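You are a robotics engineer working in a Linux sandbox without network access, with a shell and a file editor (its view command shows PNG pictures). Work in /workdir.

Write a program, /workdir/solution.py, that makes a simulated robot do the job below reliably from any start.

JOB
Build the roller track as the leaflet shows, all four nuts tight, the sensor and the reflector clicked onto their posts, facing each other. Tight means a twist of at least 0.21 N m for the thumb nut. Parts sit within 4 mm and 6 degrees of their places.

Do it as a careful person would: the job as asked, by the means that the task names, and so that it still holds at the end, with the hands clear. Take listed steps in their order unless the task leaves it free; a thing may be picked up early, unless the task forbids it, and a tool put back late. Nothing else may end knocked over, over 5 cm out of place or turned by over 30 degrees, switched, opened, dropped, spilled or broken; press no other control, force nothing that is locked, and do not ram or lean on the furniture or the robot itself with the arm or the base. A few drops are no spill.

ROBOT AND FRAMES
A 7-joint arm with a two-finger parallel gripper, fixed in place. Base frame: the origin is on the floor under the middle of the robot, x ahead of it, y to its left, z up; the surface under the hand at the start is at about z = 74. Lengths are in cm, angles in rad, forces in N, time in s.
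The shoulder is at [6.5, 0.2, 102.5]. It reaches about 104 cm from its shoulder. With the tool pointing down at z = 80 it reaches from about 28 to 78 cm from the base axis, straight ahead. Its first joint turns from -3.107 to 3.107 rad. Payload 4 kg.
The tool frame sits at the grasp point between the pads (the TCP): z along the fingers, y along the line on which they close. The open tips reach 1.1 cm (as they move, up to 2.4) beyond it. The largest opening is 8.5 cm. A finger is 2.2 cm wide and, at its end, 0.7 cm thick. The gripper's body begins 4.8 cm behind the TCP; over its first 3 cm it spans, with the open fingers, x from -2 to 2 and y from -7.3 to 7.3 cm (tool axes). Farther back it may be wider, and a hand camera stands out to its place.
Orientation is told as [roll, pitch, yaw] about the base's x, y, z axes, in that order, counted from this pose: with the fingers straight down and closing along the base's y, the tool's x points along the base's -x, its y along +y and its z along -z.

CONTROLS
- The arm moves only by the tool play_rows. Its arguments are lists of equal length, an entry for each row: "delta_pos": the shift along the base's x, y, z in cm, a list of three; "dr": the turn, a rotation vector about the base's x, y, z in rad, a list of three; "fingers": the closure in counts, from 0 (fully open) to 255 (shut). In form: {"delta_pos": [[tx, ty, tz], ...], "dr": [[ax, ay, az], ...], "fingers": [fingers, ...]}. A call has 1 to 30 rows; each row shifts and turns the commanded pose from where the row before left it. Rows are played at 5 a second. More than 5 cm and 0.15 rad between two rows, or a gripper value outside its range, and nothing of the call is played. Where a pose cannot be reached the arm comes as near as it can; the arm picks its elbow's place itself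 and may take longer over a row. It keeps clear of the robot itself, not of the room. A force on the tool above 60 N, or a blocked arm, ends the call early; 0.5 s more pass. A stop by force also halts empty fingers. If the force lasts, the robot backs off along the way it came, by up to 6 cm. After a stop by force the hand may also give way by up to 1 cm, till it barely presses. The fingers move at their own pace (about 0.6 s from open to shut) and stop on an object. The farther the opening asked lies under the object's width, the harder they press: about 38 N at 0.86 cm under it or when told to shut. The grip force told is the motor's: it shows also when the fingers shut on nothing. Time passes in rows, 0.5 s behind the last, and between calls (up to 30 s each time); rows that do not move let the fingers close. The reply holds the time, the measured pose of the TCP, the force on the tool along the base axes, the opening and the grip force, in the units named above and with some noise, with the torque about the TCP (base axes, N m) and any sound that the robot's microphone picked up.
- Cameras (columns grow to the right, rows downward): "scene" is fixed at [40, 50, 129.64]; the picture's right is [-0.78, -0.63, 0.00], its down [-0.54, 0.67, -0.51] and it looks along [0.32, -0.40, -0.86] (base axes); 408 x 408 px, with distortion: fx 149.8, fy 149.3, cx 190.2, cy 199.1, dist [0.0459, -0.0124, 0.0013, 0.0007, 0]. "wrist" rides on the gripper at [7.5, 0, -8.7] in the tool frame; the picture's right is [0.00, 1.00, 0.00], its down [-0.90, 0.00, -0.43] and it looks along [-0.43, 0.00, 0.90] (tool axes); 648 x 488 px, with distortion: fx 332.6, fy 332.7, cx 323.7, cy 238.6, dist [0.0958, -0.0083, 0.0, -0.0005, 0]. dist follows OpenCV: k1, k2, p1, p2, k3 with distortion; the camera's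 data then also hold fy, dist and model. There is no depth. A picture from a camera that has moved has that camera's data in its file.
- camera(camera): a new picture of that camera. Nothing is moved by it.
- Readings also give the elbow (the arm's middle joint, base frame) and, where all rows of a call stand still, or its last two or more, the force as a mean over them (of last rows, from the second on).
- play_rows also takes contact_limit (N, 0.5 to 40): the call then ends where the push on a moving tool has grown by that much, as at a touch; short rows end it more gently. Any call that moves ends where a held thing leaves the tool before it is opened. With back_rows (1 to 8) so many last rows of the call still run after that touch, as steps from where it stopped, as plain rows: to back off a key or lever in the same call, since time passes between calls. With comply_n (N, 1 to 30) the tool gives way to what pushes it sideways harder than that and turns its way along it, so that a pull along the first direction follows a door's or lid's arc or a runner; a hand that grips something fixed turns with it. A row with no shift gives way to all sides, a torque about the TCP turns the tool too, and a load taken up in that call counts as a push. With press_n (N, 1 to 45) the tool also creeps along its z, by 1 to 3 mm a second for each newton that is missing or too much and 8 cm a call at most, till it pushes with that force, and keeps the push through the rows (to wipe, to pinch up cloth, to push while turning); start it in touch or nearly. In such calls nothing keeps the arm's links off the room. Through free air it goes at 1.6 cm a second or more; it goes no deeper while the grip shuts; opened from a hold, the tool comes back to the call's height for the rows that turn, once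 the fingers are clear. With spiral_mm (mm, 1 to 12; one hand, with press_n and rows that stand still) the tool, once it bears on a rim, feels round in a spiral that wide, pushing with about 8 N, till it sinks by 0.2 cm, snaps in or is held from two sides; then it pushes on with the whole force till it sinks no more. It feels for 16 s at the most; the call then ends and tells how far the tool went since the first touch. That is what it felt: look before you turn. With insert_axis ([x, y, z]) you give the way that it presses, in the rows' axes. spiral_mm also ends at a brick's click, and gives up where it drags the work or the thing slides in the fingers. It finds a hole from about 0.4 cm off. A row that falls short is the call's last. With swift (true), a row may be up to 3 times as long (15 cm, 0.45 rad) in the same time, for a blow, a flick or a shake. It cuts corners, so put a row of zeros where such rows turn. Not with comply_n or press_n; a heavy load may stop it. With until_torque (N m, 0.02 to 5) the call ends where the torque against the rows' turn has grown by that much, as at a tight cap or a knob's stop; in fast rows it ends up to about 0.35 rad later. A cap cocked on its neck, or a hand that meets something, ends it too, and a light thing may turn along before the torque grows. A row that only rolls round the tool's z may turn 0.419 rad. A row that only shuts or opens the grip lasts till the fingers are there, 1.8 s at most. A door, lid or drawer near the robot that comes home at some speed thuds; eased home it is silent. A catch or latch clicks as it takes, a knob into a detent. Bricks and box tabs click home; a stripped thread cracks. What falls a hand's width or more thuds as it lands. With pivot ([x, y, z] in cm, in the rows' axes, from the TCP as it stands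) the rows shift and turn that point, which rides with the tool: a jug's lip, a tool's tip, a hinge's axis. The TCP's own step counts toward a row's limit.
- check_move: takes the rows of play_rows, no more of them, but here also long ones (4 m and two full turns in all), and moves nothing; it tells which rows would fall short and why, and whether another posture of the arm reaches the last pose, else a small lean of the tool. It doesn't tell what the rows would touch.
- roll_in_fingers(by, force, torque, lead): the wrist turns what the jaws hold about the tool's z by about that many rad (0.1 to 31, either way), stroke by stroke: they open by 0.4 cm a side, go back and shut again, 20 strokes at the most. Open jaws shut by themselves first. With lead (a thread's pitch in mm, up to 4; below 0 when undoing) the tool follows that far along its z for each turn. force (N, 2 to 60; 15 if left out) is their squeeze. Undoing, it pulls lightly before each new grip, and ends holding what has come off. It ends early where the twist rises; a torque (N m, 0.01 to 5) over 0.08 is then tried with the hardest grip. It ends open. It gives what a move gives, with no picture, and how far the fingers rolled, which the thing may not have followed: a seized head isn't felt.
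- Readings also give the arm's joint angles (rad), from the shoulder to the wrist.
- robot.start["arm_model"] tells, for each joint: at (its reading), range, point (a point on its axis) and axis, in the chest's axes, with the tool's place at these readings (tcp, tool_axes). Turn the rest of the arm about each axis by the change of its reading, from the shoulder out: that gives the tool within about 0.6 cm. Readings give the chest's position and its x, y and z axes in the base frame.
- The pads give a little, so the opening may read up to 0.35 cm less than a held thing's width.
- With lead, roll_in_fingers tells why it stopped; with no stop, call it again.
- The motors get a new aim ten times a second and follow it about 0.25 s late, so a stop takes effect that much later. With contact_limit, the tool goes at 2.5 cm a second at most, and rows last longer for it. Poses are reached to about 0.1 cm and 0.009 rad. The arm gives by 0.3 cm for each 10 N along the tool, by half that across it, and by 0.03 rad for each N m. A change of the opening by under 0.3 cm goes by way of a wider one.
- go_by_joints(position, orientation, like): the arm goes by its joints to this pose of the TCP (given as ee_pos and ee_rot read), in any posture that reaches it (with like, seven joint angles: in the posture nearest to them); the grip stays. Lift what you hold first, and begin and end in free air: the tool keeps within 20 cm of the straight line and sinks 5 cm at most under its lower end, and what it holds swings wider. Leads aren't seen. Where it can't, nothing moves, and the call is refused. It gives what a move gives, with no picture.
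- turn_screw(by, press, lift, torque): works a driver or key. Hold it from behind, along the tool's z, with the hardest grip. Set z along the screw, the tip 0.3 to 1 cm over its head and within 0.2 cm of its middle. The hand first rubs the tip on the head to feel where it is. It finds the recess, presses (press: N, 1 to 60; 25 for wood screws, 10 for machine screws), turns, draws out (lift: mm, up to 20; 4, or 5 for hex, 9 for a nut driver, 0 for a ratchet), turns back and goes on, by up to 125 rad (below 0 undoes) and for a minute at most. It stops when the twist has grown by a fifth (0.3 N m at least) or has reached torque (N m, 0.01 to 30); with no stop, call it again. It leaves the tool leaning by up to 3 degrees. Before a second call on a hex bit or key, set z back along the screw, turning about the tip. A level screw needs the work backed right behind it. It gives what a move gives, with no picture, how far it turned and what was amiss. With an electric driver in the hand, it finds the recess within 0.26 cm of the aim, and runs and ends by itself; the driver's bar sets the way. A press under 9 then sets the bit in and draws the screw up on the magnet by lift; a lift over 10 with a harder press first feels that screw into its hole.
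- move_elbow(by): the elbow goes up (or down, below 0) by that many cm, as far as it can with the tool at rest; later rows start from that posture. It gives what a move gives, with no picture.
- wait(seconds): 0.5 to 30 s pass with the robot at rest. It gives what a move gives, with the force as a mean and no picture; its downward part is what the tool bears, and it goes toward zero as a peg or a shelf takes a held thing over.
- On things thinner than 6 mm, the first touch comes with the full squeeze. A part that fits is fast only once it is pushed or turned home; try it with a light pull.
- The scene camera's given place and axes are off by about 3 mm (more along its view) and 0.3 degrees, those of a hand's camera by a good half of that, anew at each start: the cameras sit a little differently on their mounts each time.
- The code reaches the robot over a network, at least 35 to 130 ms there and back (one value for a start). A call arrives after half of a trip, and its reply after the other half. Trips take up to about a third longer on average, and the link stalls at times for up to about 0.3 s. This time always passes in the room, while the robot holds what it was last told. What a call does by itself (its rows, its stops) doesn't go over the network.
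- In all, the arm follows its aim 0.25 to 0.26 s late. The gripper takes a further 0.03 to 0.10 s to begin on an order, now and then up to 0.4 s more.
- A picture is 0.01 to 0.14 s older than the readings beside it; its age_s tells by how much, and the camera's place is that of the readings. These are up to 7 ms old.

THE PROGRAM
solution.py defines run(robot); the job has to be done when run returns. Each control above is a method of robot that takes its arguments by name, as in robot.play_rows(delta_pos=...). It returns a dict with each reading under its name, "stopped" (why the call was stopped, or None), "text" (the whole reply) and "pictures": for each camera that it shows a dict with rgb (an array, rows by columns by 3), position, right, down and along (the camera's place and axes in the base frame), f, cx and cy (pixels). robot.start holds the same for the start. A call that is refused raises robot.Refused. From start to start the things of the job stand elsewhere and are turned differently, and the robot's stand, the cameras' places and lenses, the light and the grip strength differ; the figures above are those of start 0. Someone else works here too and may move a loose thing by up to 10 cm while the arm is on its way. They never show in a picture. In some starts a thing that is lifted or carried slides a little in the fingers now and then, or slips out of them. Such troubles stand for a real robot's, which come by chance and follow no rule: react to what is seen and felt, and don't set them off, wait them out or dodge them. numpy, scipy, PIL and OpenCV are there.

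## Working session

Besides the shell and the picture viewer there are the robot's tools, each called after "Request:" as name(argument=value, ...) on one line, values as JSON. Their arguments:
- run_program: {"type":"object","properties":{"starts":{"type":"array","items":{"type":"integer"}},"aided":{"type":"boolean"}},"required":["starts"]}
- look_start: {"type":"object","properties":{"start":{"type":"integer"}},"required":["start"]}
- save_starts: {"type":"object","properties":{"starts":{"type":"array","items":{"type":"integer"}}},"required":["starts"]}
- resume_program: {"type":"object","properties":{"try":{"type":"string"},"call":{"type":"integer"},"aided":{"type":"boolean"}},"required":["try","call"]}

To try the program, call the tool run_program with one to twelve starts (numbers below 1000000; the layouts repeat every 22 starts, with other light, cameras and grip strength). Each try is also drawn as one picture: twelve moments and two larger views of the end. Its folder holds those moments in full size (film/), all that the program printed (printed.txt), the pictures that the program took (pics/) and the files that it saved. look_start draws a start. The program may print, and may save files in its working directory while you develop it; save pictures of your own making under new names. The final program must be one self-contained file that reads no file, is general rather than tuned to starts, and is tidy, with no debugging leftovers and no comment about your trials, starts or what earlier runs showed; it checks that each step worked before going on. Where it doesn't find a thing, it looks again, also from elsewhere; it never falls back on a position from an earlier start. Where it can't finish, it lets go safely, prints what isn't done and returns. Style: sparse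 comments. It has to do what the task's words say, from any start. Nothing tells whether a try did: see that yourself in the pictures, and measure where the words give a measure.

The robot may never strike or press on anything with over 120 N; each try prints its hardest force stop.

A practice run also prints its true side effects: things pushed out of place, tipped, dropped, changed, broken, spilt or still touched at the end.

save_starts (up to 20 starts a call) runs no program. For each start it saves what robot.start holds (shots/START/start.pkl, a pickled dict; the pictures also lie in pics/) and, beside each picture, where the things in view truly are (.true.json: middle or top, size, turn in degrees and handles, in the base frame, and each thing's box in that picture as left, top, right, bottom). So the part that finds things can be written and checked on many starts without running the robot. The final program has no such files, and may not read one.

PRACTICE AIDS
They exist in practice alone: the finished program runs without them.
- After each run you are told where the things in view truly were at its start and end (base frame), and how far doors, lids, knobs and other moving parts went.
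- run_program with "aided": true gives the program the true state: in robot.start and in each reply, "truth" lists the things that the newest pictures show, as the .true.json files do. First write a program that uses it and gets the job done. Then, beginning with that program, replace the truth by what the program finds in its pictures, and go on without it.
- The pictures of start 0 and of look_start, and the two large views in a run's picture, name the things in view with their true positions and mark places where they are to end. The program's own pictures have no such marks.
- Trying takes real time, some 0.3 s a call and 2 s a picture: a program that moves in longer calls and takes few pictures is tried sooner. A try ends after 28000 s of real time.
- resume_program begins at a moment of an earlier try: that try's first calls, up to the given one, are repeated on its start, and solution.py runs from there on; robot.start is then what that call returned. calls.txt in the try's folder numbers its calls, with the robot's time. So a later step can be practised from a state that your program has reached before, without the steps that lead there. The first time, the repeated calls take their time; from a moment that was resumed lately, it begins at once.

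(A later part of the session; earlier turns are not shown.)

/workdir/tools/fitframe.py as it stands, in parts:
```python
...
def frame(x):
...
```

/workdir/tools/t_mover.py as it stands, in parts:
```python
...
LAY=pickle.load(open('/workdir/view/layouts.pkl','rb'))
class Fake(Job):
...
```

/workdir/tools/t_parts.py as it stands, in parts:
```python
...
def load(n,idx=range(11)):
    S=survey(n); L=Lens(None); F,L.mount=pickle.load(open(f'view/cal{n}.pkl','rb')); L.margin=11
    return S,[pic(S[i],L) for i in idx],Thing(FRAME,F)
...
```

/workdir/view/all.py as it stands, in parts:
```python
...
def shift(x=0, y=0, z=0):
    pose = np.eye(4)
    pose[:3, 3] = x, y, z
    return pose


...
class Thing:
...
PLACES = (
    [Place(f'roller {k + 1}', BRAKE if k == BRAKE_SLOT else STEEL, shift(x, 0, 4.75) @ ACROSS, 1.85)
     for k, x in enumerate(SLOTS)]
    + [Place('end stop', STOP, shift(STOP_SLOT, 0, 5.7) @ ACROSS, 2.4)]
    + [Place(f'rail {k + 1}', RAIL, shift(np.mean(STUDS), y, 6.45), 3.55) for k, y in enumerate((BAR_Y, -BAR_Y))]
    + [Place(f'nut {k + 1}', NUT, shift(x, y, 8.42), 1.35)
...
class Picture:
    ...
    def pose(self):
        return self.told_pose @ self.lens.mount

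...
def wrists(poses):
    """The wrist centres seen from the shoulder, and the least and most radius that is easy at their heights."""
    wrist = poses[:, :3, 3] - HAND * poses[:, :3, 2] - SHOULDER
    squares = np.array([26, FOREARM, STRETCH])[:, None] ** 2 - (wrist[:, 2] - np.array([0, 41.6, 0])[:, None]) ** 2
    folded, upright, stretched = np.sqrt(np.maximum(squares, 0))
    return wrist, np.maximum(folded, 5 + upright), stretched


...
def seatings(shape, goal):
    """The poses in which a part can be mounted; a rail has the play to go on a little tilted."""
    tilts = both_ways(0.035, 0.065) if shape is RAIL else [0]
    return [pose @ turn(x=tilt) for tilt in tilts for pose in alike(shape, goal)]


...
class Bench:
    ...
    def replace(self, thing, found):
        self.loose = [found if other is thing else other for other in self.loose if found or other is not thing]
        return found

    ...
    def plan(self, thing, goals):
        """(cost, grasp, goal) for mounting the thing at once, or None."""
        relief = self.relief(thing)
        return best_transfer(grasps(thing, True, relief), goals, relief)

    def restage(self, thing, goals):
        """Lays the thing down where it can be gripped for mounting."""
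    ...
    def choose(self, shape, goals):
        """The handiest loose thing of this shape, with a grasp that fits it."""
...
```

```bash
cd /workdir && cat src/c_vision.py
```

```text
# ---------------------------------------------------------------- pictures

def finger_reach(width):
    """How far the finger tips stand beyond the TCP at this opening."""
    return np.sqrt(5.715 ** 2 - (width / 2 - 0.5) ** 2) - 3.27


def gripper_pieces(width):
    """Corner points of the convex pieces of the gripper, in tool axes."""
    y, z = width / 2, finger_reach(width)
    outlines = ((1.1, ((y, z), (y + 0.75, z), (y + 0.75, z - 3.8), (y, z - 3.8))),
                (1.1, ((y + 0.5, z - 0.9), (y + 1.1, z - 1.3), (y + 1.7, z - 3.8), (y + 0.5, z - 3.8))),
                (1.9, ((y + 0.15, z - 4), (y + 1.5, z - 3.8), (y + 3.1, z - 4.7), (6.9, -7.5), (0.7, -8))),
                (3.7, ((0, -6.6), (4.3, -6.6), (4.3, -13), (0, -13))))
    return [np.array([(x, side * a, b) for x in (-half, half) for a, b in outline])
            for side in (-1, 1) for half, outline in outlines]


def camera_pose(data):
    u, _, v = np.linalg.svd(np.c_[data['right'], data['down'], data['along']])
    pose = shift(*data['position'])
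    pose[:3, :3] = u @ v
    return pose


class Lens:
    """What holds for all pictures of the hand camera: its place on the tool, the error of that, and the bench's hue."""

    def __init__(self, on_tool):
        self.on_tool, self.mount = on_tool, np.eye(4)
        self.margin = 31
        self.bench_hue = None


Edges = namedtuple('Edges', 'pixels normal colour rim group mirroring jacobian')
Edges.__doc__ = 'mirroring: for how many pixels inward the surface may show the colours round about.'


class Picture:
    def __init__(self, data, lens, width):
        self.lens, self.told_pose = lens, camera_pose(data)
        self.tool = self.told_pose @ inv(lens.on_tool)
        self.focal = np.array([data['f'], data.get('fy', data['f'])])
        self.middle = np.array([data['cx'], data['cy']])
        self.distortion = data.get('dist', np.zeros(5))
        self.rgb = cv2.GaussianBlur(np.asarray(data['rgb'], np.float32), (0, 0), 0.7)
        self.size = np.array(self.rgb.shape[1::-1])
        self.free = self.unmasked([apply(self.tool, piece) for piece in gripper_pieces(width)], lens.margin)
        self.tints = self.classify()

    @property
    def pose(self):
        return self.told_pose @ self.lens.mount

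    def classify(self):
        """Share of each colour class in each pixel, judged against the bench."""
        logs = np.log(self.rgb + 6)
        red, blue, light = logs[..., 0] - logs[..., 1], logs[..., 2] - logs[..., 1], logs.mean(axis=2)
        if self.lens.bench_hue is None:
            warm = self.free & (red - blue > 0.25) & (blue > -0.6) & (red < 0.5)
            self.lens.bench_hue = np.median(red[warm]), np.median(blue[warm])
        red, blue = red - self.lens.bench_hue[0], blue - self.lens.bench_hue[1]
        bench = self.free & (np.hypot(red, blue) < 0.08)
        light = light - np.percentile(light[bench if bench.mean() > 0.02 else self.free], 60)
        cool = (blue - red) / 2
        grey = ramp(cool, 0.08, 0.15) * ramp(cool, 0.36, 0.29)
        tints = (grey * ramp(light, -0.8, -0.3),
                 ramp(cool, 0.04, 0.14) * ramp(cool, 0.42, 0.34) * ramp(light, -0.1, -0.5),
                 ramp(cool, 0.28, 0.35) * ramp(blue, 0.1, 0.2),
                 ramp(blue, -0.15, -0.45) * ramp(abs(red + 0.05), 0.45, 0.3),
                 ramp(red, 0.15, 0.4),
                 ramp(red, -0.25, -0.45) * ramp(blue, 0.15, 0),
                 ramp(np.hypot(red, blue), 0.18, 0.1) * ramp(light, -1.3, -0.9))
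        return (255 * np.array(tints)).astype(np.uint8)

    def project(self, points):
        q = apply(inv(self.pose), points)
        x, y = np.moveaxis(np.clip(q[..., :2] / np.maximum(q[..., 2:], 0.05), -1.6, 1.6), -1, 0)
        k1, k2, p1, p2, k3 = self.distortion
        r = x * x + y * y
        gain = 1 + r * (k1 + r * (k2 + r * k3))
        bent = x * gain + 2 * p1 * x * y + p2 * (r + 2 * x * x), y * gain + p1 * (r + 2 * y * y) + 2 * p2 * x * y
        return np.stack(bent, axis=-1) * self.focal + self.middle

    def unmasked(self, pieces, margin):
        """The pixels that none of these convex pieces covers."""
        mask = np.zeros(self.size[::-1], np.uint8)
        for corners in pieces:
            pairs = np.array(list(itertools.combinations(corners[::1 + len(corners) // 20], 2)))
            dense = np.concatenate([pairs[:, 0] + s * (pairs[:, 1] - pairs[:, 0]) for s in (0, 0.3, 0.7, 1)])
            cv2.fillConvexPoly(mask, cv2.convexHull(np.int32(self.project(dense).round())), 1)
        mask[[0, -1]] = mask[:, [0, -1]] = 1
        return cv2.dilate(mask, np.ones((margin, margin), np.uint8)) == 0

    def indices(self, pixels):
        return np.moveaxis(np.clip(pixels + 0.5, 0, self.size - 1).astype(int), -1, 0)[::-1]

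    def at(self, image, pixels):
        return image[(..., *self.indices(pixels))]

    def edge_samples(self, shape, pose, others):
        """Where the shape's edges fall, and how they move with its pose and with the camera's mount."""
        camera = self.pose
        eye = camera[:3, 3]
        outline = shape.outline(apply(inv(pose), eye))
        points = apply(pose, outline[0])
        pixels = self.project(points)
        keep = self.at(self.free, pixels)
        for other in others:
            back = inv(other.pose)
            keep[keep] = ~other.shape.hides(apply(back, points[keep]), apply(back, eye))
        points, pixels, local, tangent, outward, colour, rim, group = (a[keep] for a in (points, pixels, *outline))
        slopes = np.stack([(self.project(points + 0.01 * axis) - pixels) / 0.01 for axis in pose[:3, :3].T], axis=2)
        normal = np.einsum('nij,nj->ni', slopes, tangent)[:, ::-1] * (1, -1)
        normal /= norm(normal, axis=1)[:, None]
        normal *= np.where(np.einsum('ni,nij,nj->n', normal, slopes, outward) < 0, -1, 1)[:, None]
        pull = np.einsum('ni,nij->nj', normal, slopes)
        push = -pull @ pose[:3, :3].T @ camera[:3, :3]
        jacobian = np.c_[pull, np.cross(local, pull), push, np.cross(apply(inv(camera), points), push)]
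        mirroring = (shape is STEEL) * (group < 4) * 0.5 * norm(pull, axis=1)
        return Edges(pixels, normal, colour, rim, group, mirroring, jacobian)

    def edge_scores(self, edges, span):
        """Along each normal, in half pixels: how well an edge there suits the colour, and its exact offset."""
        offsets = np.arange(-2 * span - 6, 2 * span + 7) / 2
        spots = (edges.pixels[:, None] + offsets[:, None] * edges.normal[:, None]).astype(np.float32)
        rgb = cv2.remap(self.rgb, spots, None, cv2.INTER_CUBIC, borderMode=cv2.BORDER_REPLICATE)
        slope = norm(rgb[:, 7:-3] - rgb[:, 3:-7], axis=2)
        before, slope, after = slope[:, :-2], slope[:, 1:-1], slope[:, 2:]
        peak = (slope > before) & (slope >= after) & self.at(self.free, spots[:, 6:-6])
        exact = offsets[6:-6] + 0.25 * (before - after) / np.minimum(before - 2 * slope + after, -1e-3)
        tint, deep = (self.tints[(edges.colour[:, None], *self.indices(some))] / 255
                      for some in (spots, spots - (edges.mirroring[:, None] * edges.normal)[:, None]))
        inner = np.max([tint[:, :-12], tint[:, 3:-9], deep[:, 3:-9]], axis=0)
        outer = np.minimum(tint[:, 12:], tint[:, 9:-3])
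        suits = np.where(edges.rim[:, None], (0.25 + 0.75 * inner) * (1 - 0.6 * outer), 0.1 + 0.25 * (inner + outer))
        contrast = ramp((slope - 3) / (rgb[:, 6:-6].mean(axis=2) + 30), 0, 0.2)
        return peak * contrast * suits, exact


def fit(shape, pose, pictures, spread, others=(), mount_spread=(0,) * 6):
    """Moves the shape, within the spread along and about its own axes, until its edges lie on the pictures'."""
    spread = np.r_[spread, mount_spread]
    rng = np.random.default_rng(0)
    moved = np.zeros(12)
    for search in (1, 0.25, 0, 0):
        samples = [picture.edge_samples(shape, pose, others) for picture in pictures]
        edges = Edges(*map(np.concatenate, zip(*samples)))
        if len(edges.pixels) < 12:
            return Thing(shape, pose, 0.0)
        jacobian = edges.jacobian * spread
        span = int(np.clip(2 * search * np.percentile(norm(jacobian, axis=1), 95), 3, 45))
        scores, exact = map(np.vstack, zip(*[picture.edge_scores(sample, span)
                                             for picture, sample in zip(pictures, samples) if len(sample.pixels)]))
        step = coarse_step(scores, jacobian, moved, search, rng) if search else np.zeros(12)
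        for width in (1.5, 1.0, 0.7, 0.7):
            misses = exact - (jacobian @ step)[:, None]
            weights = scores / (1 + (misses / width) ** 2) ** 2
            best = np.arange(len(scores)), weights.argmax(axis=1)
            weighted = jacobian.T * weights[best] * 0.5
            step += np.linalg.solve(weighted @ jacobian + np.eye(12), weighted @ misses[best] - moved - step)
        moved += step
        pose = pose @ nudge((step * spread)[:6])
        pictures[0].lens.mount = pictures[0].lens.mount @ nudge((step * spread)[6:])
    found = (scores * ramp(abs(misses), 2, 1)).max(axis=1)
    weights = np.where(edges.rim, 1, 0.3) / np.sqrt(np.bincount(edges.group)[edges.group])
    return Thing(shape, pose, float(found @ weights / weights.sum()))


def coarse_step(scores, jacobian, moved, search, rng):
    """Cross-entropy search for the step that brings most edge points onto good edges."""
    chosen = slice(None, None, 1 + len(scores) // 500)
    scores, jacobian = scores[chosen].astype(np.float32), jacobian[chosen]
    middle, rows = scores.shape[1] // 2, np.arange(len(scores))
    steps = search * rng.standard_normal((500, 12))
    for share in (0.12, 0.08, 0.05, 0.03, 0.02):
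        blur = max(2.0, share * middle)
        soft = cv2.GaussianBlur(scores, (2 * int(3 * blur) + 1, 1), blur, borderType=cv2.BORDER_CONSTANT)
        soft = np.minimum(soft * blur * 2.5, cv2.dilate(scores, np.ones((1, 2 * int(3 * blur) + 1))))
        columns = np.clip(middle + 0.5 + 2 * steps @ jacobian.T, 0, 2 * middle).astype(int)
        merit = soft[rows, columns].mean(axis=1) - 0.002 * ((steps + moved) ** 2).sum(axis=1)
        elite = steps[np.argsort(-merit)[:30]]
        mixes = rng.integers(0, 30, (2, 270))
        steps = np.vstack([elite, elite[mixes[0] // 2] + 0.5 * rng.standard_normal((270, 1)) * (
            elite[mixes[1]] - elite[mixes[0]]) + 0.3 * elite.std(axis=0) * rng.standard_normal((270, 12))])
        sweeps = np.linspace(-2, 2, 41)[:, None, None] * search * np.eye(12)[:6]
        steps = np.vstack([steps, (elite[0] + sweeps).reshape(-1, 12)])
    return elite[0]


class Tabletop:
    """The bench top: its height and, once seen, its outline and its bare spots."""

    def __init__(self, height):
        self.height, self.sides, self.bare = height, np.array([[0.0, 0.0, -999.0]]), None

    def grid(self, centre, radius, cell, over=0.0):
        steps = np.arange(-radius, radius + cell, cell)
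        return np.stack(np.broadcast_arrays(centre[0] + steps, centre[1] + steps[:, None], self.height + over), axis=2)

    def depth(self, points):
        """How far inside the outline the points lie."""
        return -(points[..., :2] @ self.sides[:, :2].T + self.sides[:, 2]).max(axis=-1)

    def trace(self, pictures, known):
        grid = self.grid((0, 0), 130, 1)
        (bare,), _ = top_view(pictures, known, (BENCH,), grid)
        _, patches, sizes, _ = cv2.connectedComponentsWithStats(cv2.morphologyEx(np.uint8(bare > 0.6), cv2.MORPH_OPEN, np.ones((3, 3))))
        self.sides = ConvexHull(grid[patches == 1 + sizes[1:, cv2.CC_STAT_AREA].argmax(), :2]).equations

    def note_bare(self, pictures, known):
        """Keeps the points, 1 cm apart, at which there is only bench under the known things."""
        grid = self.grid((0, 0), 90, 1)
        (bare,), seen = top_view(pictures, known, (BENCH,), grid)
        self.bare = grid[(self.depth(grid) > 2) & (cv2.blur(np.float32(bare + ~seen), (5, 5)) > 0.75)]


def top_view(pictures, known, colours, grid):
    """The share of each colour at the grid's points, averaged over the pictures that show them."""
    covers = [apply(thing.pose, solid.corners) for thing in known for solid in thing.shape.bulk]
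    total, views = np.zeros(1), 0
    for picture in pictures:
        pixels = picture.project(grid)
        seen = picture.at(picture.free & picture.unmasked(covers, 3), pixels)
        total = total + seen * picture.at(np.array([cv2.blur(picture.tints[c], (3, 3)) for c in colours]), pixels)
        views = views + seen
    return np.float32(total / np.maximum(views, 1) / 255), views > 0


def candidates(shape, pictures, known, table, centre, radius):
    """Poses at which the shape's footprint best matches its colour, with bench round about."""
    cell = 0.5
    grid = table.grid(centre, radius, cell, shape.rest + shape.solids[0].centre[2])
    (colour, bare), seen = top_view(pictures, known, (shape.colour, BENCH), grid)
    seen &= table.depth(grid) > -0.3
    if shape is NUT:
        colour = seen * (1 - bare + colour) / 2
    reach = int(norm(shape.corners[:, :2], axis=1).max() / cell) + 8
    offsets = np.arange(-reach, reach + 1) * cell
    plane = np.stack(np.broadcast_arrays(offsets, offsets[:, None], 0), axis=2)
    footprint = [solid for solid in shape.bulk if solid.colour == shape.colour][:None if shape is FRAME else 1]

    def mean(image, weights):
        return cv2.filter2D(np.float32(image), -1, weights / weights.sum(), borderType=cv2.BORDER_CONSTANT)

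    best, best_yaw = np.zeros((2, *seen.shape))
    for yaw in np.linspace(0, pi, 1 if shape is NUT else 3 * reach // 2, endpoint=False):
        local = apply(turn(z=-yaw), plane)
        outside = np.min([(abs(local - s.centre) - s.half)[..., :2].max(axis=2) for s in footprint], axis=0)
        inner, ring = ramp(outside, 0.1, -0.4), ramp(outside, 0.3, 0.8) * ramp(outside, 1.8, 1.3)
        around = ramp(outside, 0.8, 1.3) * ramp(outside, 3.5, 3)
        response = mean(colour, inner) - mean(np.where(seen, colour, 0.4), ring)
        response *= ramp(mean(np.where(seen, bare, 0.6), around), 0.1, 0.45)
        best_yaw[response > best] = yaw
        best = np.maximum(best, response)
    best[~seen | (norm(grid[..., :2], axis=2) > 108)] = 0
    while best.max() > 0.2:
        peak = np.unravel_index(best.argmax(), best.shape)
        pose = shift(*grid[peak]) @ turn(z=best_yaw[peak])
        yield pose
        half = abs(shape.corners).max(axis=0)
        best[(abs(apply(inv(pose), grid))[..., :2] < (0.8 * half[0] + 1, half[1] + 1)).all(axis=2)] = 0


def refit(shape, poses, pictures, others, slack=1.0):
    """The best fit of a resting thing near one of these poses."""
    best = max((fit(shape, pose, pictures, slack * shape.leeway(pose), others) for pose in poses), key=merit)
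    if best.quality > 0.2:
        best = max(best, fit(shape, best.pose, pictures, slack * shape.leeway(best.pose), others), key=merit)
    return best


def check_height(roller, picture, others, bench):
    """A roller on the rack looks much like one on the bench further along the line of sight: tries both."""
    sight = roller.place - picture.pose[:3, 3]
    guesses = [shift(*sight[:2] * (guess[2, 3] - roller.place[2]) / sight[2]) @ guess
               for guess in roller.shape.guesses_at(roller.pose, bench)]
    other = refit(roller.shape, guesses, [picture], others, slack=0.6)
    return other if merit(other) > merit(roller) + 0.08 else roller


def detect(shape, count, pictures, known, table, centre, radius):
    found = []
    for pose in itertools.islice(candidates(shape, pictures, known, table, centre, radius), count + 4):
        thing = refit(shape, shape.guesses_at(pose, table.height), pictures, known)
        apart = all(other.distance(thing.place) > 0.5 for other in found + list(known))
        if thing.quality > GOOD_FIT and apart and table.depth(thing.place) > -0.3:
            found.append(thing)
    return sorted(found, key=merit, reverse=True)[:count]


def detect_stand(pictures, known, table, centre):
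    """The stand on which the leaflet leans, in a list that is empty if it isn't seen."""
    for foot in itertools.islice(candidates(STAND, pictures, known, table, centre, 65), 6):
        foot[2, 3] = table.height + STAND.rest
        if foot[:2, 1] @ (foot[:2, 3] - centre[:2]) < 0:
            foot = foot @ turn(z=pi)
        leaflet = refit(LEAFLET, [foot @ shift(y=-9.5) @ turn(x=LEAFLET_LEAN)], pictures, known)
        if leaflet.quality > 0.6:
            return [Thing(STAND, leaflet.pose @ turn(x=-LEAFLET_LEAN) @ shift(y=9.5))]
    return []


def detect_rack(pictures, known, table):
    """The rack, found from the rollers that lie level on it, in a list that is empty if there are none."""
    racked = [thing for thing in known if thing.shape in ROLLERS and thing.place[2] > table.height + 2]
    level = [thing for thing in racked if not leans(thing.pose)]
    if not level:
        return []
    middle = min(level, key=lambda thing: sum(abs(apply(inv(thing.pose), other.place)[0]) for other in level))
    base = shift(*middle.place[:2], table.height) @ turn(z=heading(middle.pose[:, 0]))
    combs = np.array([[(x, y, 1.2) for y in np.arange(-15.5, 16, 0.5)] for x in (-5, 5)])

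    def doubt(pose):
        (bare,), _ = top_view(pictures, known, (BENCH,), apply(pose, combs))
        return bare.mean() + sum(abs(apply(inv(pose), thing.place)[1]) > 15 for thing in racked)

    return [Thing(RACK, min((base @ shift(y=seat) for seat in RACK_SEATS), key=doubt))]


def facing(thing, picture):
    """1 if the window of the sensor or reflector is where its pose puts it, -1 if opposite, 0 if neither side shows."""
    window = next(solid for solid in thing.shape.solids if solid.mark)
    patch = window.centre + 0.6 * window.half * list(itertools.product(np.linspace(-1, 1, 7), [0], (-1, 0, 1)))
    for side, pose in ((1, thing.pose), (-1, thing.pose @ turn(z=pi))):
        eye = apply(inv(pose), picture.pose[:3, 3]) - window.centre
        pixels = picture.project(apply(pose, patch))
        pixels = pixels[picture.at(picture.free, pixels)]
        if eye[1] * np.sign(window.centre[1]) > 0.25 * norm(eye) and len(pixels) > 8:
            plain = picture.at(picture.tints[thing.shape.colour], pixels).mean() > 128
            return -side if plain else side
    return 0
```

```bash
cd /workdir && ls runs | tail -15; d=$(ls -d runs/019*65*); echo $d; grep -n "======== reflector" $d/log.txt; awk '/======== reflector/{f=1} f' $d/log.txt | cut -c1-260 | head -90
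```

```text
018_start12
018_start18
018_start20
019_start11
019_start13
019_start18
019_start20
019_start45
019_start47
019_start49
019_start50
019_start52
019_start53
019_start63
019_start65
runs/019_start65
551: 1501.3 > mount ======== reflector
 1501.3 > mount ======== reflector
 1508.5    .382 play_rows [-5.66, 39.52, -7.15, 30]  [42.51, 61.11, 90.09] F [0.4, -0.1, -0.4] Mz 0.03 w 8.53 j3/7 -0.529 2.484  
 1509.7    .383 play_rows [0.0, 0.0, 0.0, 3]  [42.46, 61.16, 90.09] F [0.0, 0.3, 0.4] Mz 0.0 w 8.53 j3/7 -0.529 2.48  
 1509.7   pic 77
 1509.7 > inspect light sensor q0.64 [43.33, 62.19, 76.1] yaw 116 err [-0.07, 0.04, -0.0] yaw 116.0 tilt 0
 1512.5    .385 play_rows [0.83, 1.01, -8.71, 7]  [43.19, 62.16, 81.38] F [0.3, 0.3, 0.3] Mz -0.03 w 4.51 j3/7 -0.517 2.463  
 1512.5   pic 78
 1512.5   fit pick light sensor pic [78] q 0.62 [43.38, 62.2, 76.1] moved [-0.01, -0.06, 0.0] [0.0, 0.0, 0.001] err [-0.01, 0.06, -0.0] yaw 116.0 tilt 0
 1513.7    .387 play_rows [0.16, 0.02, -0.0, 1]  [43.41, 62.18, 81.29] F [-0.1, 0.0, -0.4] Mz 0.0 w 4.51 j3/7 -0.517 2.477  
 1516.2    .388 play_rows [-0.06, 0.0, -2.83, 10] {'contact_limit': 4.0} [43.35, 62.17, 78.47] F [0.3, -0.6, 0.4] Mz 0.03 w 4.51 j3/7 -0.513 2.459  
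 1517.2    .389 play_rows [0.0, 0.0, 0.0, 1]  [43.35, 62.15, 78.55] F [-0.3, 0.5, -0.8] Mz -0.02 w 3.01 j3/7 -0.513 2.459  
 1518.3    .390 play_rows [0.0, 0.0, 3.0, 3]  [43.4, 62.17, 81.55] F [0.7, -0.4, -0.6] Mz 0.0 w 3.01 j3/7 -0.511 2.478  
 1518.3 > pick cost 1.6 opening 4.5 hold [0.02, -0.0, 2.45] [72.49, 78.46, -0.02, -0.03, 2.57]
 1525.0    .391 play_rows [14.36, -22.26, 6.28, 30]  [57.67, 39.87, 87.86] F [-0.6, 0.2, 0.4] Mz 0.01 w 3.01 j3/7 -0.295 0.949  
 1531.2    .392 play_rows [14.85, -18.43, 0.32, 28]  [72.46, 21.45, 88.04] F [0.2, -0.5, -0.2] Mz 0.0 w 3.01 j3/7 -0.009 -0.309  
 1531.2   pic 79
 1531.2   fit gauge light sensor pic [79] q 0.69 [72.23, 21.53, 85.46] moved [0.02, -0.09, -0.17] [0.031, 0.002, -0.001] err [-0.24, 0.03, -0.14] yaw -90.0 tilt 1
 1531.2   fit align frame pic [79] q 0.37 [60.19, 22.19, 74.0] moved [0.04, -0.2, 0.0] [0.0, 0.0, -0.0] err [-0.21, 0.09, 0.0] yaw -90.0 tilt 0
 1532.4    .394 play_rows [0.24, 0.1, -1.08, 1]  [72.77, 21.5, 87.03] F [-0.5, -1.2, -1.1] Mz 0.0 w 3.01 j3/7 -0.005 -0.312  
 1533.2    .395 play_rows [-0.07, 0.05, -0.07, 1]  [72.6, 21.59, 86.97] F [-0.2, -0.2, 0.0] Mz 0.01 w 3.01 j3/7 -0.005 -0.314  
 1533.9    .396 play_rows [0.06, -0.03, -0.01, 1]  [72.69, 21.51, 86.98] F [0.6, 0.0, -0.2] Mz -0.02 w 3.01 j3/7 -0.003 -0.312  
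 1535.4    .397 play_rows [0.01, 0.04, -1.32, 7] {'contact_limit': 4} [72.77, 21.63, 86.58] F [0.6, 0.2, 0.7] Mz -0.03 w 3.01 j3/7 0.009 -0.316 stopped in row 5: TOUCH 
 1539.5    .398 play_rows [0.0, 0.0, 0.0, 1] {'press_n': 20, 'spiral_mm': 3, 'insert_axis': [0, 0, -1]} [73.35, 20.06, 86.28] F [5.1, -20.0, 1.5] Mz 0.06 w 3.01 j3/7 0.031 -0.314  {'out of reach, approached as far as the arm can': 'row 1 (row 1: joint 4 at its
 1539.5 > click_on False gap 0.92 
 1541.3    .399 play_rows [-1.63, 1.16, 1.88, 6]  [71.22, 23.27, 88.01] F [1.0, 0.2, -1.0] Mz 0.01 w 3.01 j3/7 -0.016 -0.314  
 1542.7    .400 play_rows [-5.1, -1.68, 15.0, 4]  [66.1, 21.52, 103.0] F [-0.3, 0.2, -0.4] Mz -0.01 w 3.01 j3/7 -0.021 -0.326  
 1546.4    .401 go_by_joi   [54.93, 17.51, 112.0] F [-0.7, 0.3, -0.3] Mz 0.05 w 3.01 j3/7 -0.003 0.003  
 1550.1    .402 play_rows [16.79, 3.71, -23.84, 15]  [71.78, 21.24, 88.3] F [-0.9, 0.0, -0.6] Mz 0.0 w 3.01 j3/7 0.077 -0.295  
 1550.1   pic 80
 1550.1   fit gauge light sensor pic [80] q 0.72 [71.38, 21.32, 85.61] moved [0.01, -0.23, -0.25] [0.029, -0.004, -0.002] err [-0.29, 0.12, -0.19] yaw -90.0 tilt 2
 1550.1   fit align frame pic [80] q 0.36 [60.21, 22.35, 74.0] moved [-0.12, -0.18, 0.0] [0.0, 0.0, 0.006] err [-0.19, 0.05, 0.0] yaw -90.0 tilt 0
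 1551.4    .404 play_rows [1.04, 0.54, -1.36, 1]  [72.19, 21.51, 87.49] F [-0.1, -0.8, -0.3] Mz 0.01 w 3.01 j3/7 0.093 -0.305  {'out of reach, approached as far as the arm can': 'row 1 (row 1: joint 4 at its end (1 is at the shoulder); short by 1.0 cm and 0.01
 1552.2    .405 play_rows [0.63, 0.27, -0.55, 1]  [72.21, 21.54, 87.35] F [0.2, -0.9, -0.8] Mz 0.0 w 3.01 j3/7 0.093 -0.307  {'out of reach, approached as far as the arm can': 'row 1 (row 1: joint 4 at its end (1 is at the shoulder); short by 0.7 cm and 0.017 
 1552.9    .406 play_rows [0.37, 0.14, -0.25, 1]  [72.2, 21.52, 87.25] F [0.1, -0.2, -0.2] Mz -0.03 w 3.01 j3/7 0.093 -0.307  {'out of reach, approached as far as the arm can': 'row 1 (row 1: joint 4 at its end (1 is at the shoulder); short by 0.4 cm and 0.017
 1555.8    .407 play_rows [0.31, 0.13, -0.16, 1]  [72.33, 21.57, 87.06] F [0.1, -0.3, -0.3] Mz -0.01 w 3.01 j3/7 0.03 -0.304  
 1556.6    .408 play_rows [0.24, 0.11, -0.06, 1]  [72.33, 21.57, 87.07] F [0.3, 0.5, -0.8] Mz 0.02 w 3.01 j3/7 0.031 -0.304  {'out of reach, approached as far as the arm can': 'row 1 (row 1: joint 4 at its end (1 is at the shoulder); short by 0.5 cm and 0.017 
 1557.6    .409 play_rows [0.2, 0.08, -0.05, 1]  [72.34, 21.58, 86.94] F [-0.1, -0.9, -0.9] Mz 0.01 w 3.01 j3/7 0.031 -0.304  
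 1558.3    .410 play_rows [0.19, 0.08, -0.0, 1]  [72.34, 21.58, 86.95] F [0.4, 0.9, -0.1] Mz -0.02 w 3.01 j3/7 0.031 -0.304  {'out of reach, approached as far as the arm can': 'row 1 (row 1: joint 4 at its end (1 is at the shoulder); short by 0.4 cm and 0.017 
 1559.2    .411 play_rows [0.19, 0.08, -0.0, 1]  [72.38, 21.61, 86.97] F [0.8, -0.1, 0.7] Mz 0.0 w 3.01 j3/7 0.031 -0.305  
 1561.0    .412 play_rows [0.44, 0.17, -1.33, 8] {'contact_limit': 4} [72.41, 21.65, 86.61] F [0.4, -0.4, 0.4] Mz -0.01 w 3.01 j3/7 0.056 -0.304 stopped in row 6: TOUCH 
 1568.3    .413 play_rows [0.0, 0.0, 0.0, 1] {'press_n': 20, 'spiral_mm': 3, 'insert_axis': [0, 0, -1]} [73.14, 20.15, 85.98] F [4.6, -21.6, 2.2] Mz 0.04 w 3.01 j3/7 0.077 -0.307  {'out of reach, approached as far as the arm can': 'row 1 (row 1: joint 4 at its
 1568.3 > click_on False gap 0.64 
 1570.2    .414 play_rows [-2.19, 0.81, 2.16, 6]  [70.61, 22.87, 88.21] F [-0.6, 0.3, 0.2] Mz 0.02 w 3.01 j3/7 0.038 -0.3  
 1571.6    .415 play_rows [-5.52, -1.75, 15.0, 4]  [65.07, 21.1, 103.27] F [0.5, 0.2, -1.5] Mz 0.0 w 3.01 j3/7 0.03 -0.309  
 1575.2    .416 go_by_joi   [54.93, 17.51, 111.98] F [-0.7, 0.8, -0.5] Mz -0.03 w 3.01 j3/7 -0.023 0.002  
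 1578.8    .417 play_rows [16.02, 3.45, -23.84, 15]  [70.99, 20.93, 88.23] F [0.0, -0.1, -0.8] Mz 0.01 w 3.01 j3/7 0.059 -0.291  
 1578.8   pic 81
 1578.8   fit gauge light sensor pic [81] q 0.67 [70.36, 20.99, 85.42] moved [0.0, -0.36, -0.43] [0.009, -0.001, -0.0] err [-0.41, 0.09, -0.38] yaw -90.0 tilt 4
 1578.8   fit align frame pic [81] q 0.21 [60.31, 22.2, 74.0] moved [0.02, -0.08, 0.0] [0.0, 0.0, 0.001] err [-0.09, -0.1, 0.0] yaw -90.0 tilt 0
 1580.1    .419 play_rows [2.39, 0.65, -0.87, 2]  [71.71, 21.13, 87.85] F [1.0, 0.1, -0.5] Mz -0.01 w 3.01 j3/7 0.063 -0.304  {'out of reach, approached as far as the arm can': 'row 1 (row 1: joint 4 at its end (1 is at the shoulder); short by 0.4 cm and 0.0 r
 1581.0    .420 play_rows [1.67, 0.45, -0.49, 1]  [71.78, 21.2, 87.78] F [-0.3, 1.1, -0.6] Mz 0.01 w 3.01 j3/7 0.063 -0.305  {'out of reach, approached as far as the arm can': 'row 1 (row 1: joint 4 at its end (1 is at the shoulder); short by 1.7 cm and 0.017 
 1581.8    .421 play_rows [0.96, 0.23, -0.25, 1]  [71.94, 21.2, 87.65] F [-0.2, 0.4, -0.3] Mz -0.03 w 3.01 j3/7 0.063 -0.304  {'out of reach, approached as far as the arm can': 'row 1 (row 1: joint 4 at its end (1 is at the shoulder); short by 0.9 cm and 0.017
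 1582.6    .422 play_rows [0.72, 0.19, -0.14, 1]  [71.95, 21.2, 87.7] F [-0.6, -0.3, 0.2] Mz 0.04 w 3.01 j3/7 0.063 -0.304  {'out of reach, approached as far as the arm can': 'row 1 (row 1: joint 4 at its end (1 is at the shoulder); short by 0.7 cm and 0.0 rad
 1583.3    .423 play_rows [0.71, 0.19, -0.17, 1]  [72.06, 21.22, 87.54] F [-0.1, 1.0, -0.2] Mz -0.02 w 3.01 j3/7 0.063 -0.304  {'out of reach, approached as far as the arm can': 'row 1 (row 1: joint 4 at its end (1 is at the shoulder); short by 0.7 cm and 0.01
 1584.1    .424 play_rows [0.53, 0.14, -0.07, 1]  [72.16, 21.26, 87.54] F [0.3, -0.2, -0.3] Mz -0.01 w 3.01 j3/7 0.065 -0.304  {'out of reach, approached as far as the arm can': 'row 1 (row 1: joint 4 at its end (1 is at the shoulder); short by 0.5 cm and 0.0 
 1584.9    .425 play_rows [0.49, 0.13, -0.07, 1]  [72.2, 21.17, 87.38] F [0.1, -0.2, 0.0] Mz 0.02 w 3.01 j3/7 0.065 -0.304  {'out of reach, approached as far as the arm can': 'row 1 (row 1: joint 4 at its end (1 is at the shoulder); short by 0.5 cm and 0.017 r
 1585.7    .426 play_rows [0.47, 0.16, -0.01, 1]  [72.2, 21.26, 87.45] F [0.3, -0.1, 0.1] Mz 0.02 w 3.01 j3/7 0.065 -0.304  {'out of reach, approached as far as the arm can': 'row 1 (row 1: joint 4 at its end (1 is at the shoulder); short by 0.5 cm and 0.017 r
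 1587.8    .427 play_rows [1.18, 0.32, -1.39, 10] {'contact_limit': 4} [72.42, 21.31, 86.95] F [1.2, -0.4, -0.9] Mz 0.01 w 3.01 j3/7 0.166 -0.3  {'out of reach, approached as far as the arm can': 'row 4 (row 4: joint 4 at its end (1 is at the shoulder); short 
 1596.3    .428 play_rows [0.0, 0.0, 0.0, 1] {'press_n': 20, 'spiral_mm': 3, 'insert_axis': [0, 0, -1]} [72.97, 20.21, 85.45] F [-1.2, -0.8, 0.6] Mz -0.01 w 3.01 j3/7 0.199 -0.272 stopped in row 1: it sank and bears again, or is held from two sides; the comman
 1596.3 > click_on False gap -0.34 
 1598.2    .429 play_rows [-2.31, 0.54, 3.11, 6]  [70.78, 20.75, 88.56] F [0.5, -0.1, -0.3] Mz 0.02 w 3.01 j3/7 0.15 -0.274  
 1598.2   pic 82
 1598.2   fit gauge light sensor pic [82] q 0.72 [70.31, 20.85, 85.87] moved [0.01, 0.16, 0.16] [-0.037, -0.0, -0.0] err [-0.26, 0.05, -0.23] yaw -90.0 tilt 4
 1598.2   fit align frame pic [82] q 0.20 [60.34, 22.19, 74.0] moved [0.03, -0.05, 0.0] [0.0, 0.0, 0.001] err [-0.06, -0.11, 0.0] yaw -90.0 tilt 0
 1599.8    .431 play_rows [2.48, 0.84, -1.16, 2]  [72.4, 21.35, 87.56] F [-0.5, 0.8, -0.2] Mz 0.0 w 3.01 j3/7 0.159 -0.304  {'out of reach, approached as far as the arm can': 'row 2 (row 2: joint 4 at its end (1 is at the shoulder); short by 0.8 cm and 0.0 rad
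 1600.6    .432 play_rows [0.86, 0.24, -0.16, 1]  [72.61, 21.38, 87.5] F [0.7, -0.4, -1.7] Mz 0.0 w 3.01 j3/7 0.159 -0.305  {'out of reach, approached as far as the arm can': 'row 1 (row 1: joint 4 at its end (1 is at the shoulder); short by 0.7 cm and 0.0 rad
 1601.6    .433 play_rows [0.39, 0.13, -0.06, 1]  [72.83, 21.47, 87.42] F [-0.1, 0.3, 0.6] Mz -0.02 w 3.01 j3/7 0.173 -0.304  
 1602.3    .434 play_rows [0.21, 0.06, -0.01, 1]  [72.82, 21.47, 87.41] F [0.2, 0.1, -0.5] Mz 0.01 w 3.01 j3/7 0.173 -0.304  {'out of reach, approached as far as the arm can': 'row 1 (row 1: joint 4 at its end (1 is at the shoulder); short by 0.4 cm and 0.017 
 1603.3    .435 play_rows [0.22, 0.06, -0.01, 1]  [72.91, 21.44, 87.24] F [0.0, -0.1, -0.8] Mz 0.01 w 3.01 j3/7 0.173 -0.305  
 1604.0    .436 play_rows [0.14, 0.06, 0.06, 1]  [72.91, 21.45, 87.33] F [-0.1, -0.3, -1.5] Mz -0.04 w 3.01 j3/7 0.173 -0.305  {'out of reach, approached as far as the arm can': 'row 1 (row 1: joint 4 at its end (1 is at the shoulder); short by 0.3 cm and 0.01
 1604.9    .437 play_rows [0.14, 0.06, 0.03, 1]  [72.91, 21.45, 87.32] F [0.2, 0.6, -0.5] Mz -0.05 w 3.01 j3/7 0.173 -0.305  
 1605.9    .438 play_rows [0.14, 0.06, 0.03, 1]  [72.91, 21.45, 87.32] F [0.0, -0.4, -0.4] Mz 0.01 w 3.01 j3/7 0.173 -0.305  
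 1608.2    .439 play_rows [0.35, 0.14, -1.22, 7] {'contact_limit': 4} [73.05, 21.58, 86.57] F [0.2, 0.6, 0.3] Mz 0.02 w 3.01 j3/7 0.333 -0.304 stopped in row 7: TOUCH 
 1613.2    .440 play_rows [0.0, 0.0, 0.0, 1] {'press_n': 20, 'spiral_mm': 3, 'insert_axis': [0, 0, -1]} [72.97, 21.84, 85.28] F [0.3, 0.1, -0.1] Mz 0.0 w 3.01 j3/7 0.318 -0.29 stopped in row 1: it sank and bears again, or is held from two sides; the commanded 
 1613.2 > click_on True gap -0.52 snap
 1614.2    .441 play_rows [0.0, 0.0, 0.0, 1]  [72.96, 21.87, 85.29] F [0.0, -0.5, 0.8] Mz -0.01 w 3.77 j3/7 0.319 -0.29  
 1615.8    .442 play_rows [-1.52, -0.49, 4.0, 5]  [71.47, 21.43, 89.36] F [0.2, 0.3, -0.2] Mz -0.03 w 3.77 j3/7 0.326 -0.246  
 1618.2    .443 play_rows [-2.42, -0.87, 7.99, 7]  [68.96, 20.48, 97.31] F [-0.8, -0.1, 0.2] Mz -0.02 w 8.52 j3/7 0.321 -0.243  
 1618.2   pic 83
 1618.2   fit check_frame frame pic [83] q 0.16 [60.39, 22.23, 74.0] moved [-0.01, 0.0, 0.0] [0.0, 0.0, 0.0] err [-0.01, -0.07, 0.0] yaw -90.0 tilt 0
 1618.2   fit check_frame frame pic [83] q 0.22 [60.32, 22.4, 74.0] moved [-0.17, -0.06, 0.0] [0.0, 0.0, 0.012] err [-0.08, 0.1, 0.0] yaw -90.0 tilt 0
 1618.2   fit seen_at light sensor pic [83] q 0.69 [72.81, 21.84, 82.91] moved [-0.28, 0.03, 0.01] [-0.0, -0.002, 0.001] err [-0.06, 0.04, 0.01] yaw -90.0 tilt 0
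 1618.2 > mount ======== sensor
 1624.0    .445 play_rows [-9.24, -0.14, 0.19, 23]  [59.74, 20.37, 97.44] F [-1.1, -0.1, 0.5] Mz 0.01 w 8.52 j3/7 0.709 -1.969  
 1624.0   pic 84
 1628.5    .447 play_rows [2.48, 1.05, 0.06, 19]  [62.33, 21.49, 97.43] F [0.2, 0.5, 0.2] Mz 0.02 w 8.52 j3/7 0.351 -0.637  
 1628.5   pic 85
 1633.3    .449 play_rows [-1.19, 2.59, 0.07, 20]  [61.11, 24.05, 97.46] F [0.3, 0.6, -0.3] Mz -0.03 w 8.52 j3/7 0.012 0.785  
 1633.3   pic 86
 1637.9    .451 play_rows [-2.52, -0.95, 0.04, 19]  [58.59, 23.01, 97.46] F [-0.6, 0.6, -0.4] Mz 0.0 w 8.52 j3/7 -0.319 2.142  
```

```bash
cd /workdir && OMP_NUM_THREADS=1 python tools/t_plan.py "range(22)" 2>&1 | tail -24
```

```text
[ 0.3 60.  90.   0.3 -0.2  2. ] [[ 0.13  0.71  0.    1.38 -0.41  0.94  2.39]] [ 0.13  0.71  0.    1.38 -0.41  0.94  2.39]
0 12s  ro0.1 ro0.7 ro0.7 ro0.9 ro0.4 ro2.0 st0.1 ra1.3 ra1.3 nu0.0 nu0.0 nu0.7 nu0.9 [ref r57 0.0] se0.0
1 11s  ro0.4 ro0.7 ro0.9 ro0.4 ro0.4 ro0.9 st0.1 ra1.3 ra2.2 nu0.0 nu0.4 [nut r80 2.3] [nut r91 5.2] re1.2 se2.0
2 13s  ro0.4 ro0.7 ro0.4 ro0.9 ro0.4 ro3.7 st0.1 ra1.3 ra2.1 nu0.0 nu0.0 nu0.0 nu0.3 re1.9 [sen r50 0.0]
3 11s  ro0.4 ro0.7 ro0.7 ro0.8 ro0.4 [rol r85 6.7] st0.1 ra1.7 ra6.5 nu0.0 nu0.0 [nut r85 3.5] [nut r76 1.3] [ref r72 0.3] se0.1
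4 12s  ro0.4 ro0.7 ro0.4 ro0.9 ro0.4 [rol r83 6.0] st0.1 ra1.3 ra1.7 nu0.0 nu0.0 nu0.2 [nut r78 1.6] re0.4 [sen r80 1.2]
5 13s  ro0.4 ro0.7 ro0.9 ro1.2 ro0.4 ro1.6 st0.1 ra3.6 ra1.3 nu0.4 nu0.2 nu0.0 [nut r78 2.1] re2.9 se0.9
6 12s  ro0.4 ro1.0 ro0.8 ro1.7 ro0.4 ro5.3 st0.1 ra1.3 ra3.1 nu0.0 nu0.0 nu0.0 nu0.0 re0.0 se0.1
7 13s  ro0.4 ro0.4 ro0.7 ro0.7 ro0.4 ro2.0 st0.1 ra1.7 ra2.1 nu0.0 nu0.0 nu0.4 [nut r78 1.6] re1.1 se2.6
8 13s  ro0.4 ro0.7 ro0.4 ro0.9 ro0.4 ro1.0 st1.5 ra4.9 [rai r86 8.5] nu0.0 nu0.0 [nut r87 4.1] [nut r84 2.8] re1.1 se0.1
9 14s  ro0.4 ro0.4 ro0.7 ro0.4 ro0.9 ro2.0 st0.1 ra1.3 ra2.0 nu0.0 nu0.0 nu0.0 nu0.0 re1.1 se0.3
10 13s  ro0.3 ro0.6 ro0.7 ro0.6 ro0.4 ro4.3 st0.1 ra1.3 ra1.8 nu0.0 nu0.0 nu0.0 nu0.0 re0.1 se0.3
11 15s  ro0.3 ro0.3 ro0.6 ro0.6 ro2.5 ro0.4 st0.1 ra1.3 ra3.4 nu0.0 nu0.0 nu0.0 nu0.0 re0.1 se0.0
12 13s  ro0.4 ro0.7 ro0.7 ro0.4 ro0.4 ro2.7 st0.1 ra1.3 ra1.3 nu0.0 nu0.0 nu0.0 nu0.1 re0.7 se0.8
13 11s  ro0.4 ro0.7 ro0.7 ro1.0 ro0.4 [rol r88 9.1] st0.1 ra10.0 ra5.3 nu1.1 nu0.4 nu0.0 [nut r80 2.3] re0.1 se1.0
14 11s  ro0.4 ro0.7 ro0.7 ro0.9 ro6.5 ro0.4 st0.1 ra2.8 ra3.2 nu0.0 nu0.0 nu0.0 [nut r80 2.3] re0.1 se1.1
15 12s  ro0.4 ro0.7 ro0.5 ro0.9 ro0.4 ro0.9 st0.1 ra1.3 ra2.0 nu0.0 nu0.0 nu0.0 [nut r76 1.2] re2.3 se0.1
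16 13s  ro0.4 ro0.7 ro0.7 ro0.4 ro0.4 ro1.6 st0.1 ra1.3 ra1.3 nu0.0 nu0.0 nu0.1 nu0.4 re0.1 se0.6
17 11s  ro0.4 ro0.7 ro0.7 ro0.4 ro0.3 ro2.0 st0.0 ra1.4 ra1.3 nu0.0 nu0.2 [nut r77 1.6] [nut r77 1.6] re1.7 se0.1
18 11s  ro0.3 ro0.6 ro0.6 ro0.3 ro0.3 ro1.6 st0.1 ra1.3 ra1.3 nu0.0 nu0.0 [nut r76 1.2] [nut r78 1.7] re0.1 se1.1
19 9s  ro0.3 ro0.6 ro0.6 ro0.3 ro0.3 ro3.8 st1.1 ra1.3 ra3.4 nu0.0 nu0.0 nu0.0 [nut r82 2.8] re0.0 se1.0
20 11s  ro0.4 ro0.7 ro0.4 ro1.4 ro0.3 ro1.7 st0.0 ra1.3 ra3.1 nu0.0 nu0.0 nu0.0 [nut r84 3.1] re2.4 se0.0
21 12s  ro0.4 ro0.7 ro0.7 ro0.4 ro0.4 ro4.9 st0.1 ra2.5 ra7.7 nu0.3 nu0.0 [nut r80 2.3] [nut r87 3.7] re0.6 se2.5
```

```bash
cd /workdir && cat > tools/t_room.py <<'EOF'
# reach margin at the mounting pose, for the plan chosen
from t_mover import *
def room_(pose,lift):
    w,l,m=wrists((shift(z=lift)@pose)[None]); return float((m-norm(w[:,:2],axis=1))[0])
for n in eval(sys.argv[1]):
    if n not in LAY: continue
    J=Fake(LAY[n]); o=''
    for place in PLACES:
        goals=seatings(place.shape,J.frame.pose@place.pose)
        try: t,_=J.choose(place.shape,goals)
        except Mishap: J.built.append(place); continue
        p=J.plan(t,goals); tag=''
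        if not p:
            J.log=[]
            try:
                J.restage(t,goals); u=Thing(t.shape,J.log[-1][1]); J.replace(t,u); t=u; p=J.plan(t,goals); tag='R'
            except Mishap: o+=' [%s NONE]'%place.name
        if p:
            r=room_(p[2]@p[1].hold,place.entry+.6)
            if r<3.5: o+=' [%s%s room %.1f cost %.1f lean %.2f]'%(place.name,tag,r,p[0],np.arccos(-p[1].hold[2,2]))
        J.replace(t,None); J.built.append(place)
    print(n,o,flush=True)
EOF
cd tools && (OMP_NUM_THREADS=1 python t_room.py "range(0,22,2)" > /tmp/r1 & OMP_NUM_THREADS=1 python t_room.py "range(1,22,2)" > /tmp/r2; wait; cat /tmp/r1 /tmp/r2 | sort -n); python -c "
import pickle; print(sorted(pickle.load(open('/workdir/view/layouts.pkl','rb'))))"
```

```text
0 
1 
2 
3  [nut 4R room 2.3 cost 0.0 lean 0.00] [reflectorR room 1.5 cost 0.2 lean 0.03]
4  [rail 2 room 1.7 cost 1.7 lean 0.10] [nut 3 room 2.2 cost 0.2 lean 0.06] [nut 4R room 1.8 cost 0.0 lean 0.00] [reflector room 1.6 cost 0.5 lean 0.10]
5  [rail 1 room -0.5 cost 3.6 lean 0.10] [nut 1 room 2.4 cost 0.4 lean 0.10] [nut 2 room 2.3 cost 0.2 lean 0.06] [sensor room 1.9 cost 0.9 lean 0.15]
6 
7  [sensor room 1.4 cost 2.6 lean 0.30]
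8  [nut 1 room 2.2 cost 0.0 lean 0.00] [sensor room 3.4 cost 0.1 lean 0.00]
9 
10 
11  [sensor room 3.4 cost 0.0 lean 0.00]
12 
13  [rail 1 room -0.3 cost 10.0 lean 0.15] [nut 1 room 0.4 cost 1.0 lean 0.10] [nut 2 room 1.8 cost 0.4 lean 0.10] [sensor room 2.3 cost 1.0 lean 0.22]
14 
15 
16 
17 
19 
21  [nut 1 room 1.4 cost 0.3 lean 0.06] [sensor room 0.0 cost 2.5 lean 0.03]
[0, 1, 2, 3, 4, 5, 6, 7, 8, 9, 10, 11, 12, 13, 14, 15, 16, 17, 19, 21]
```

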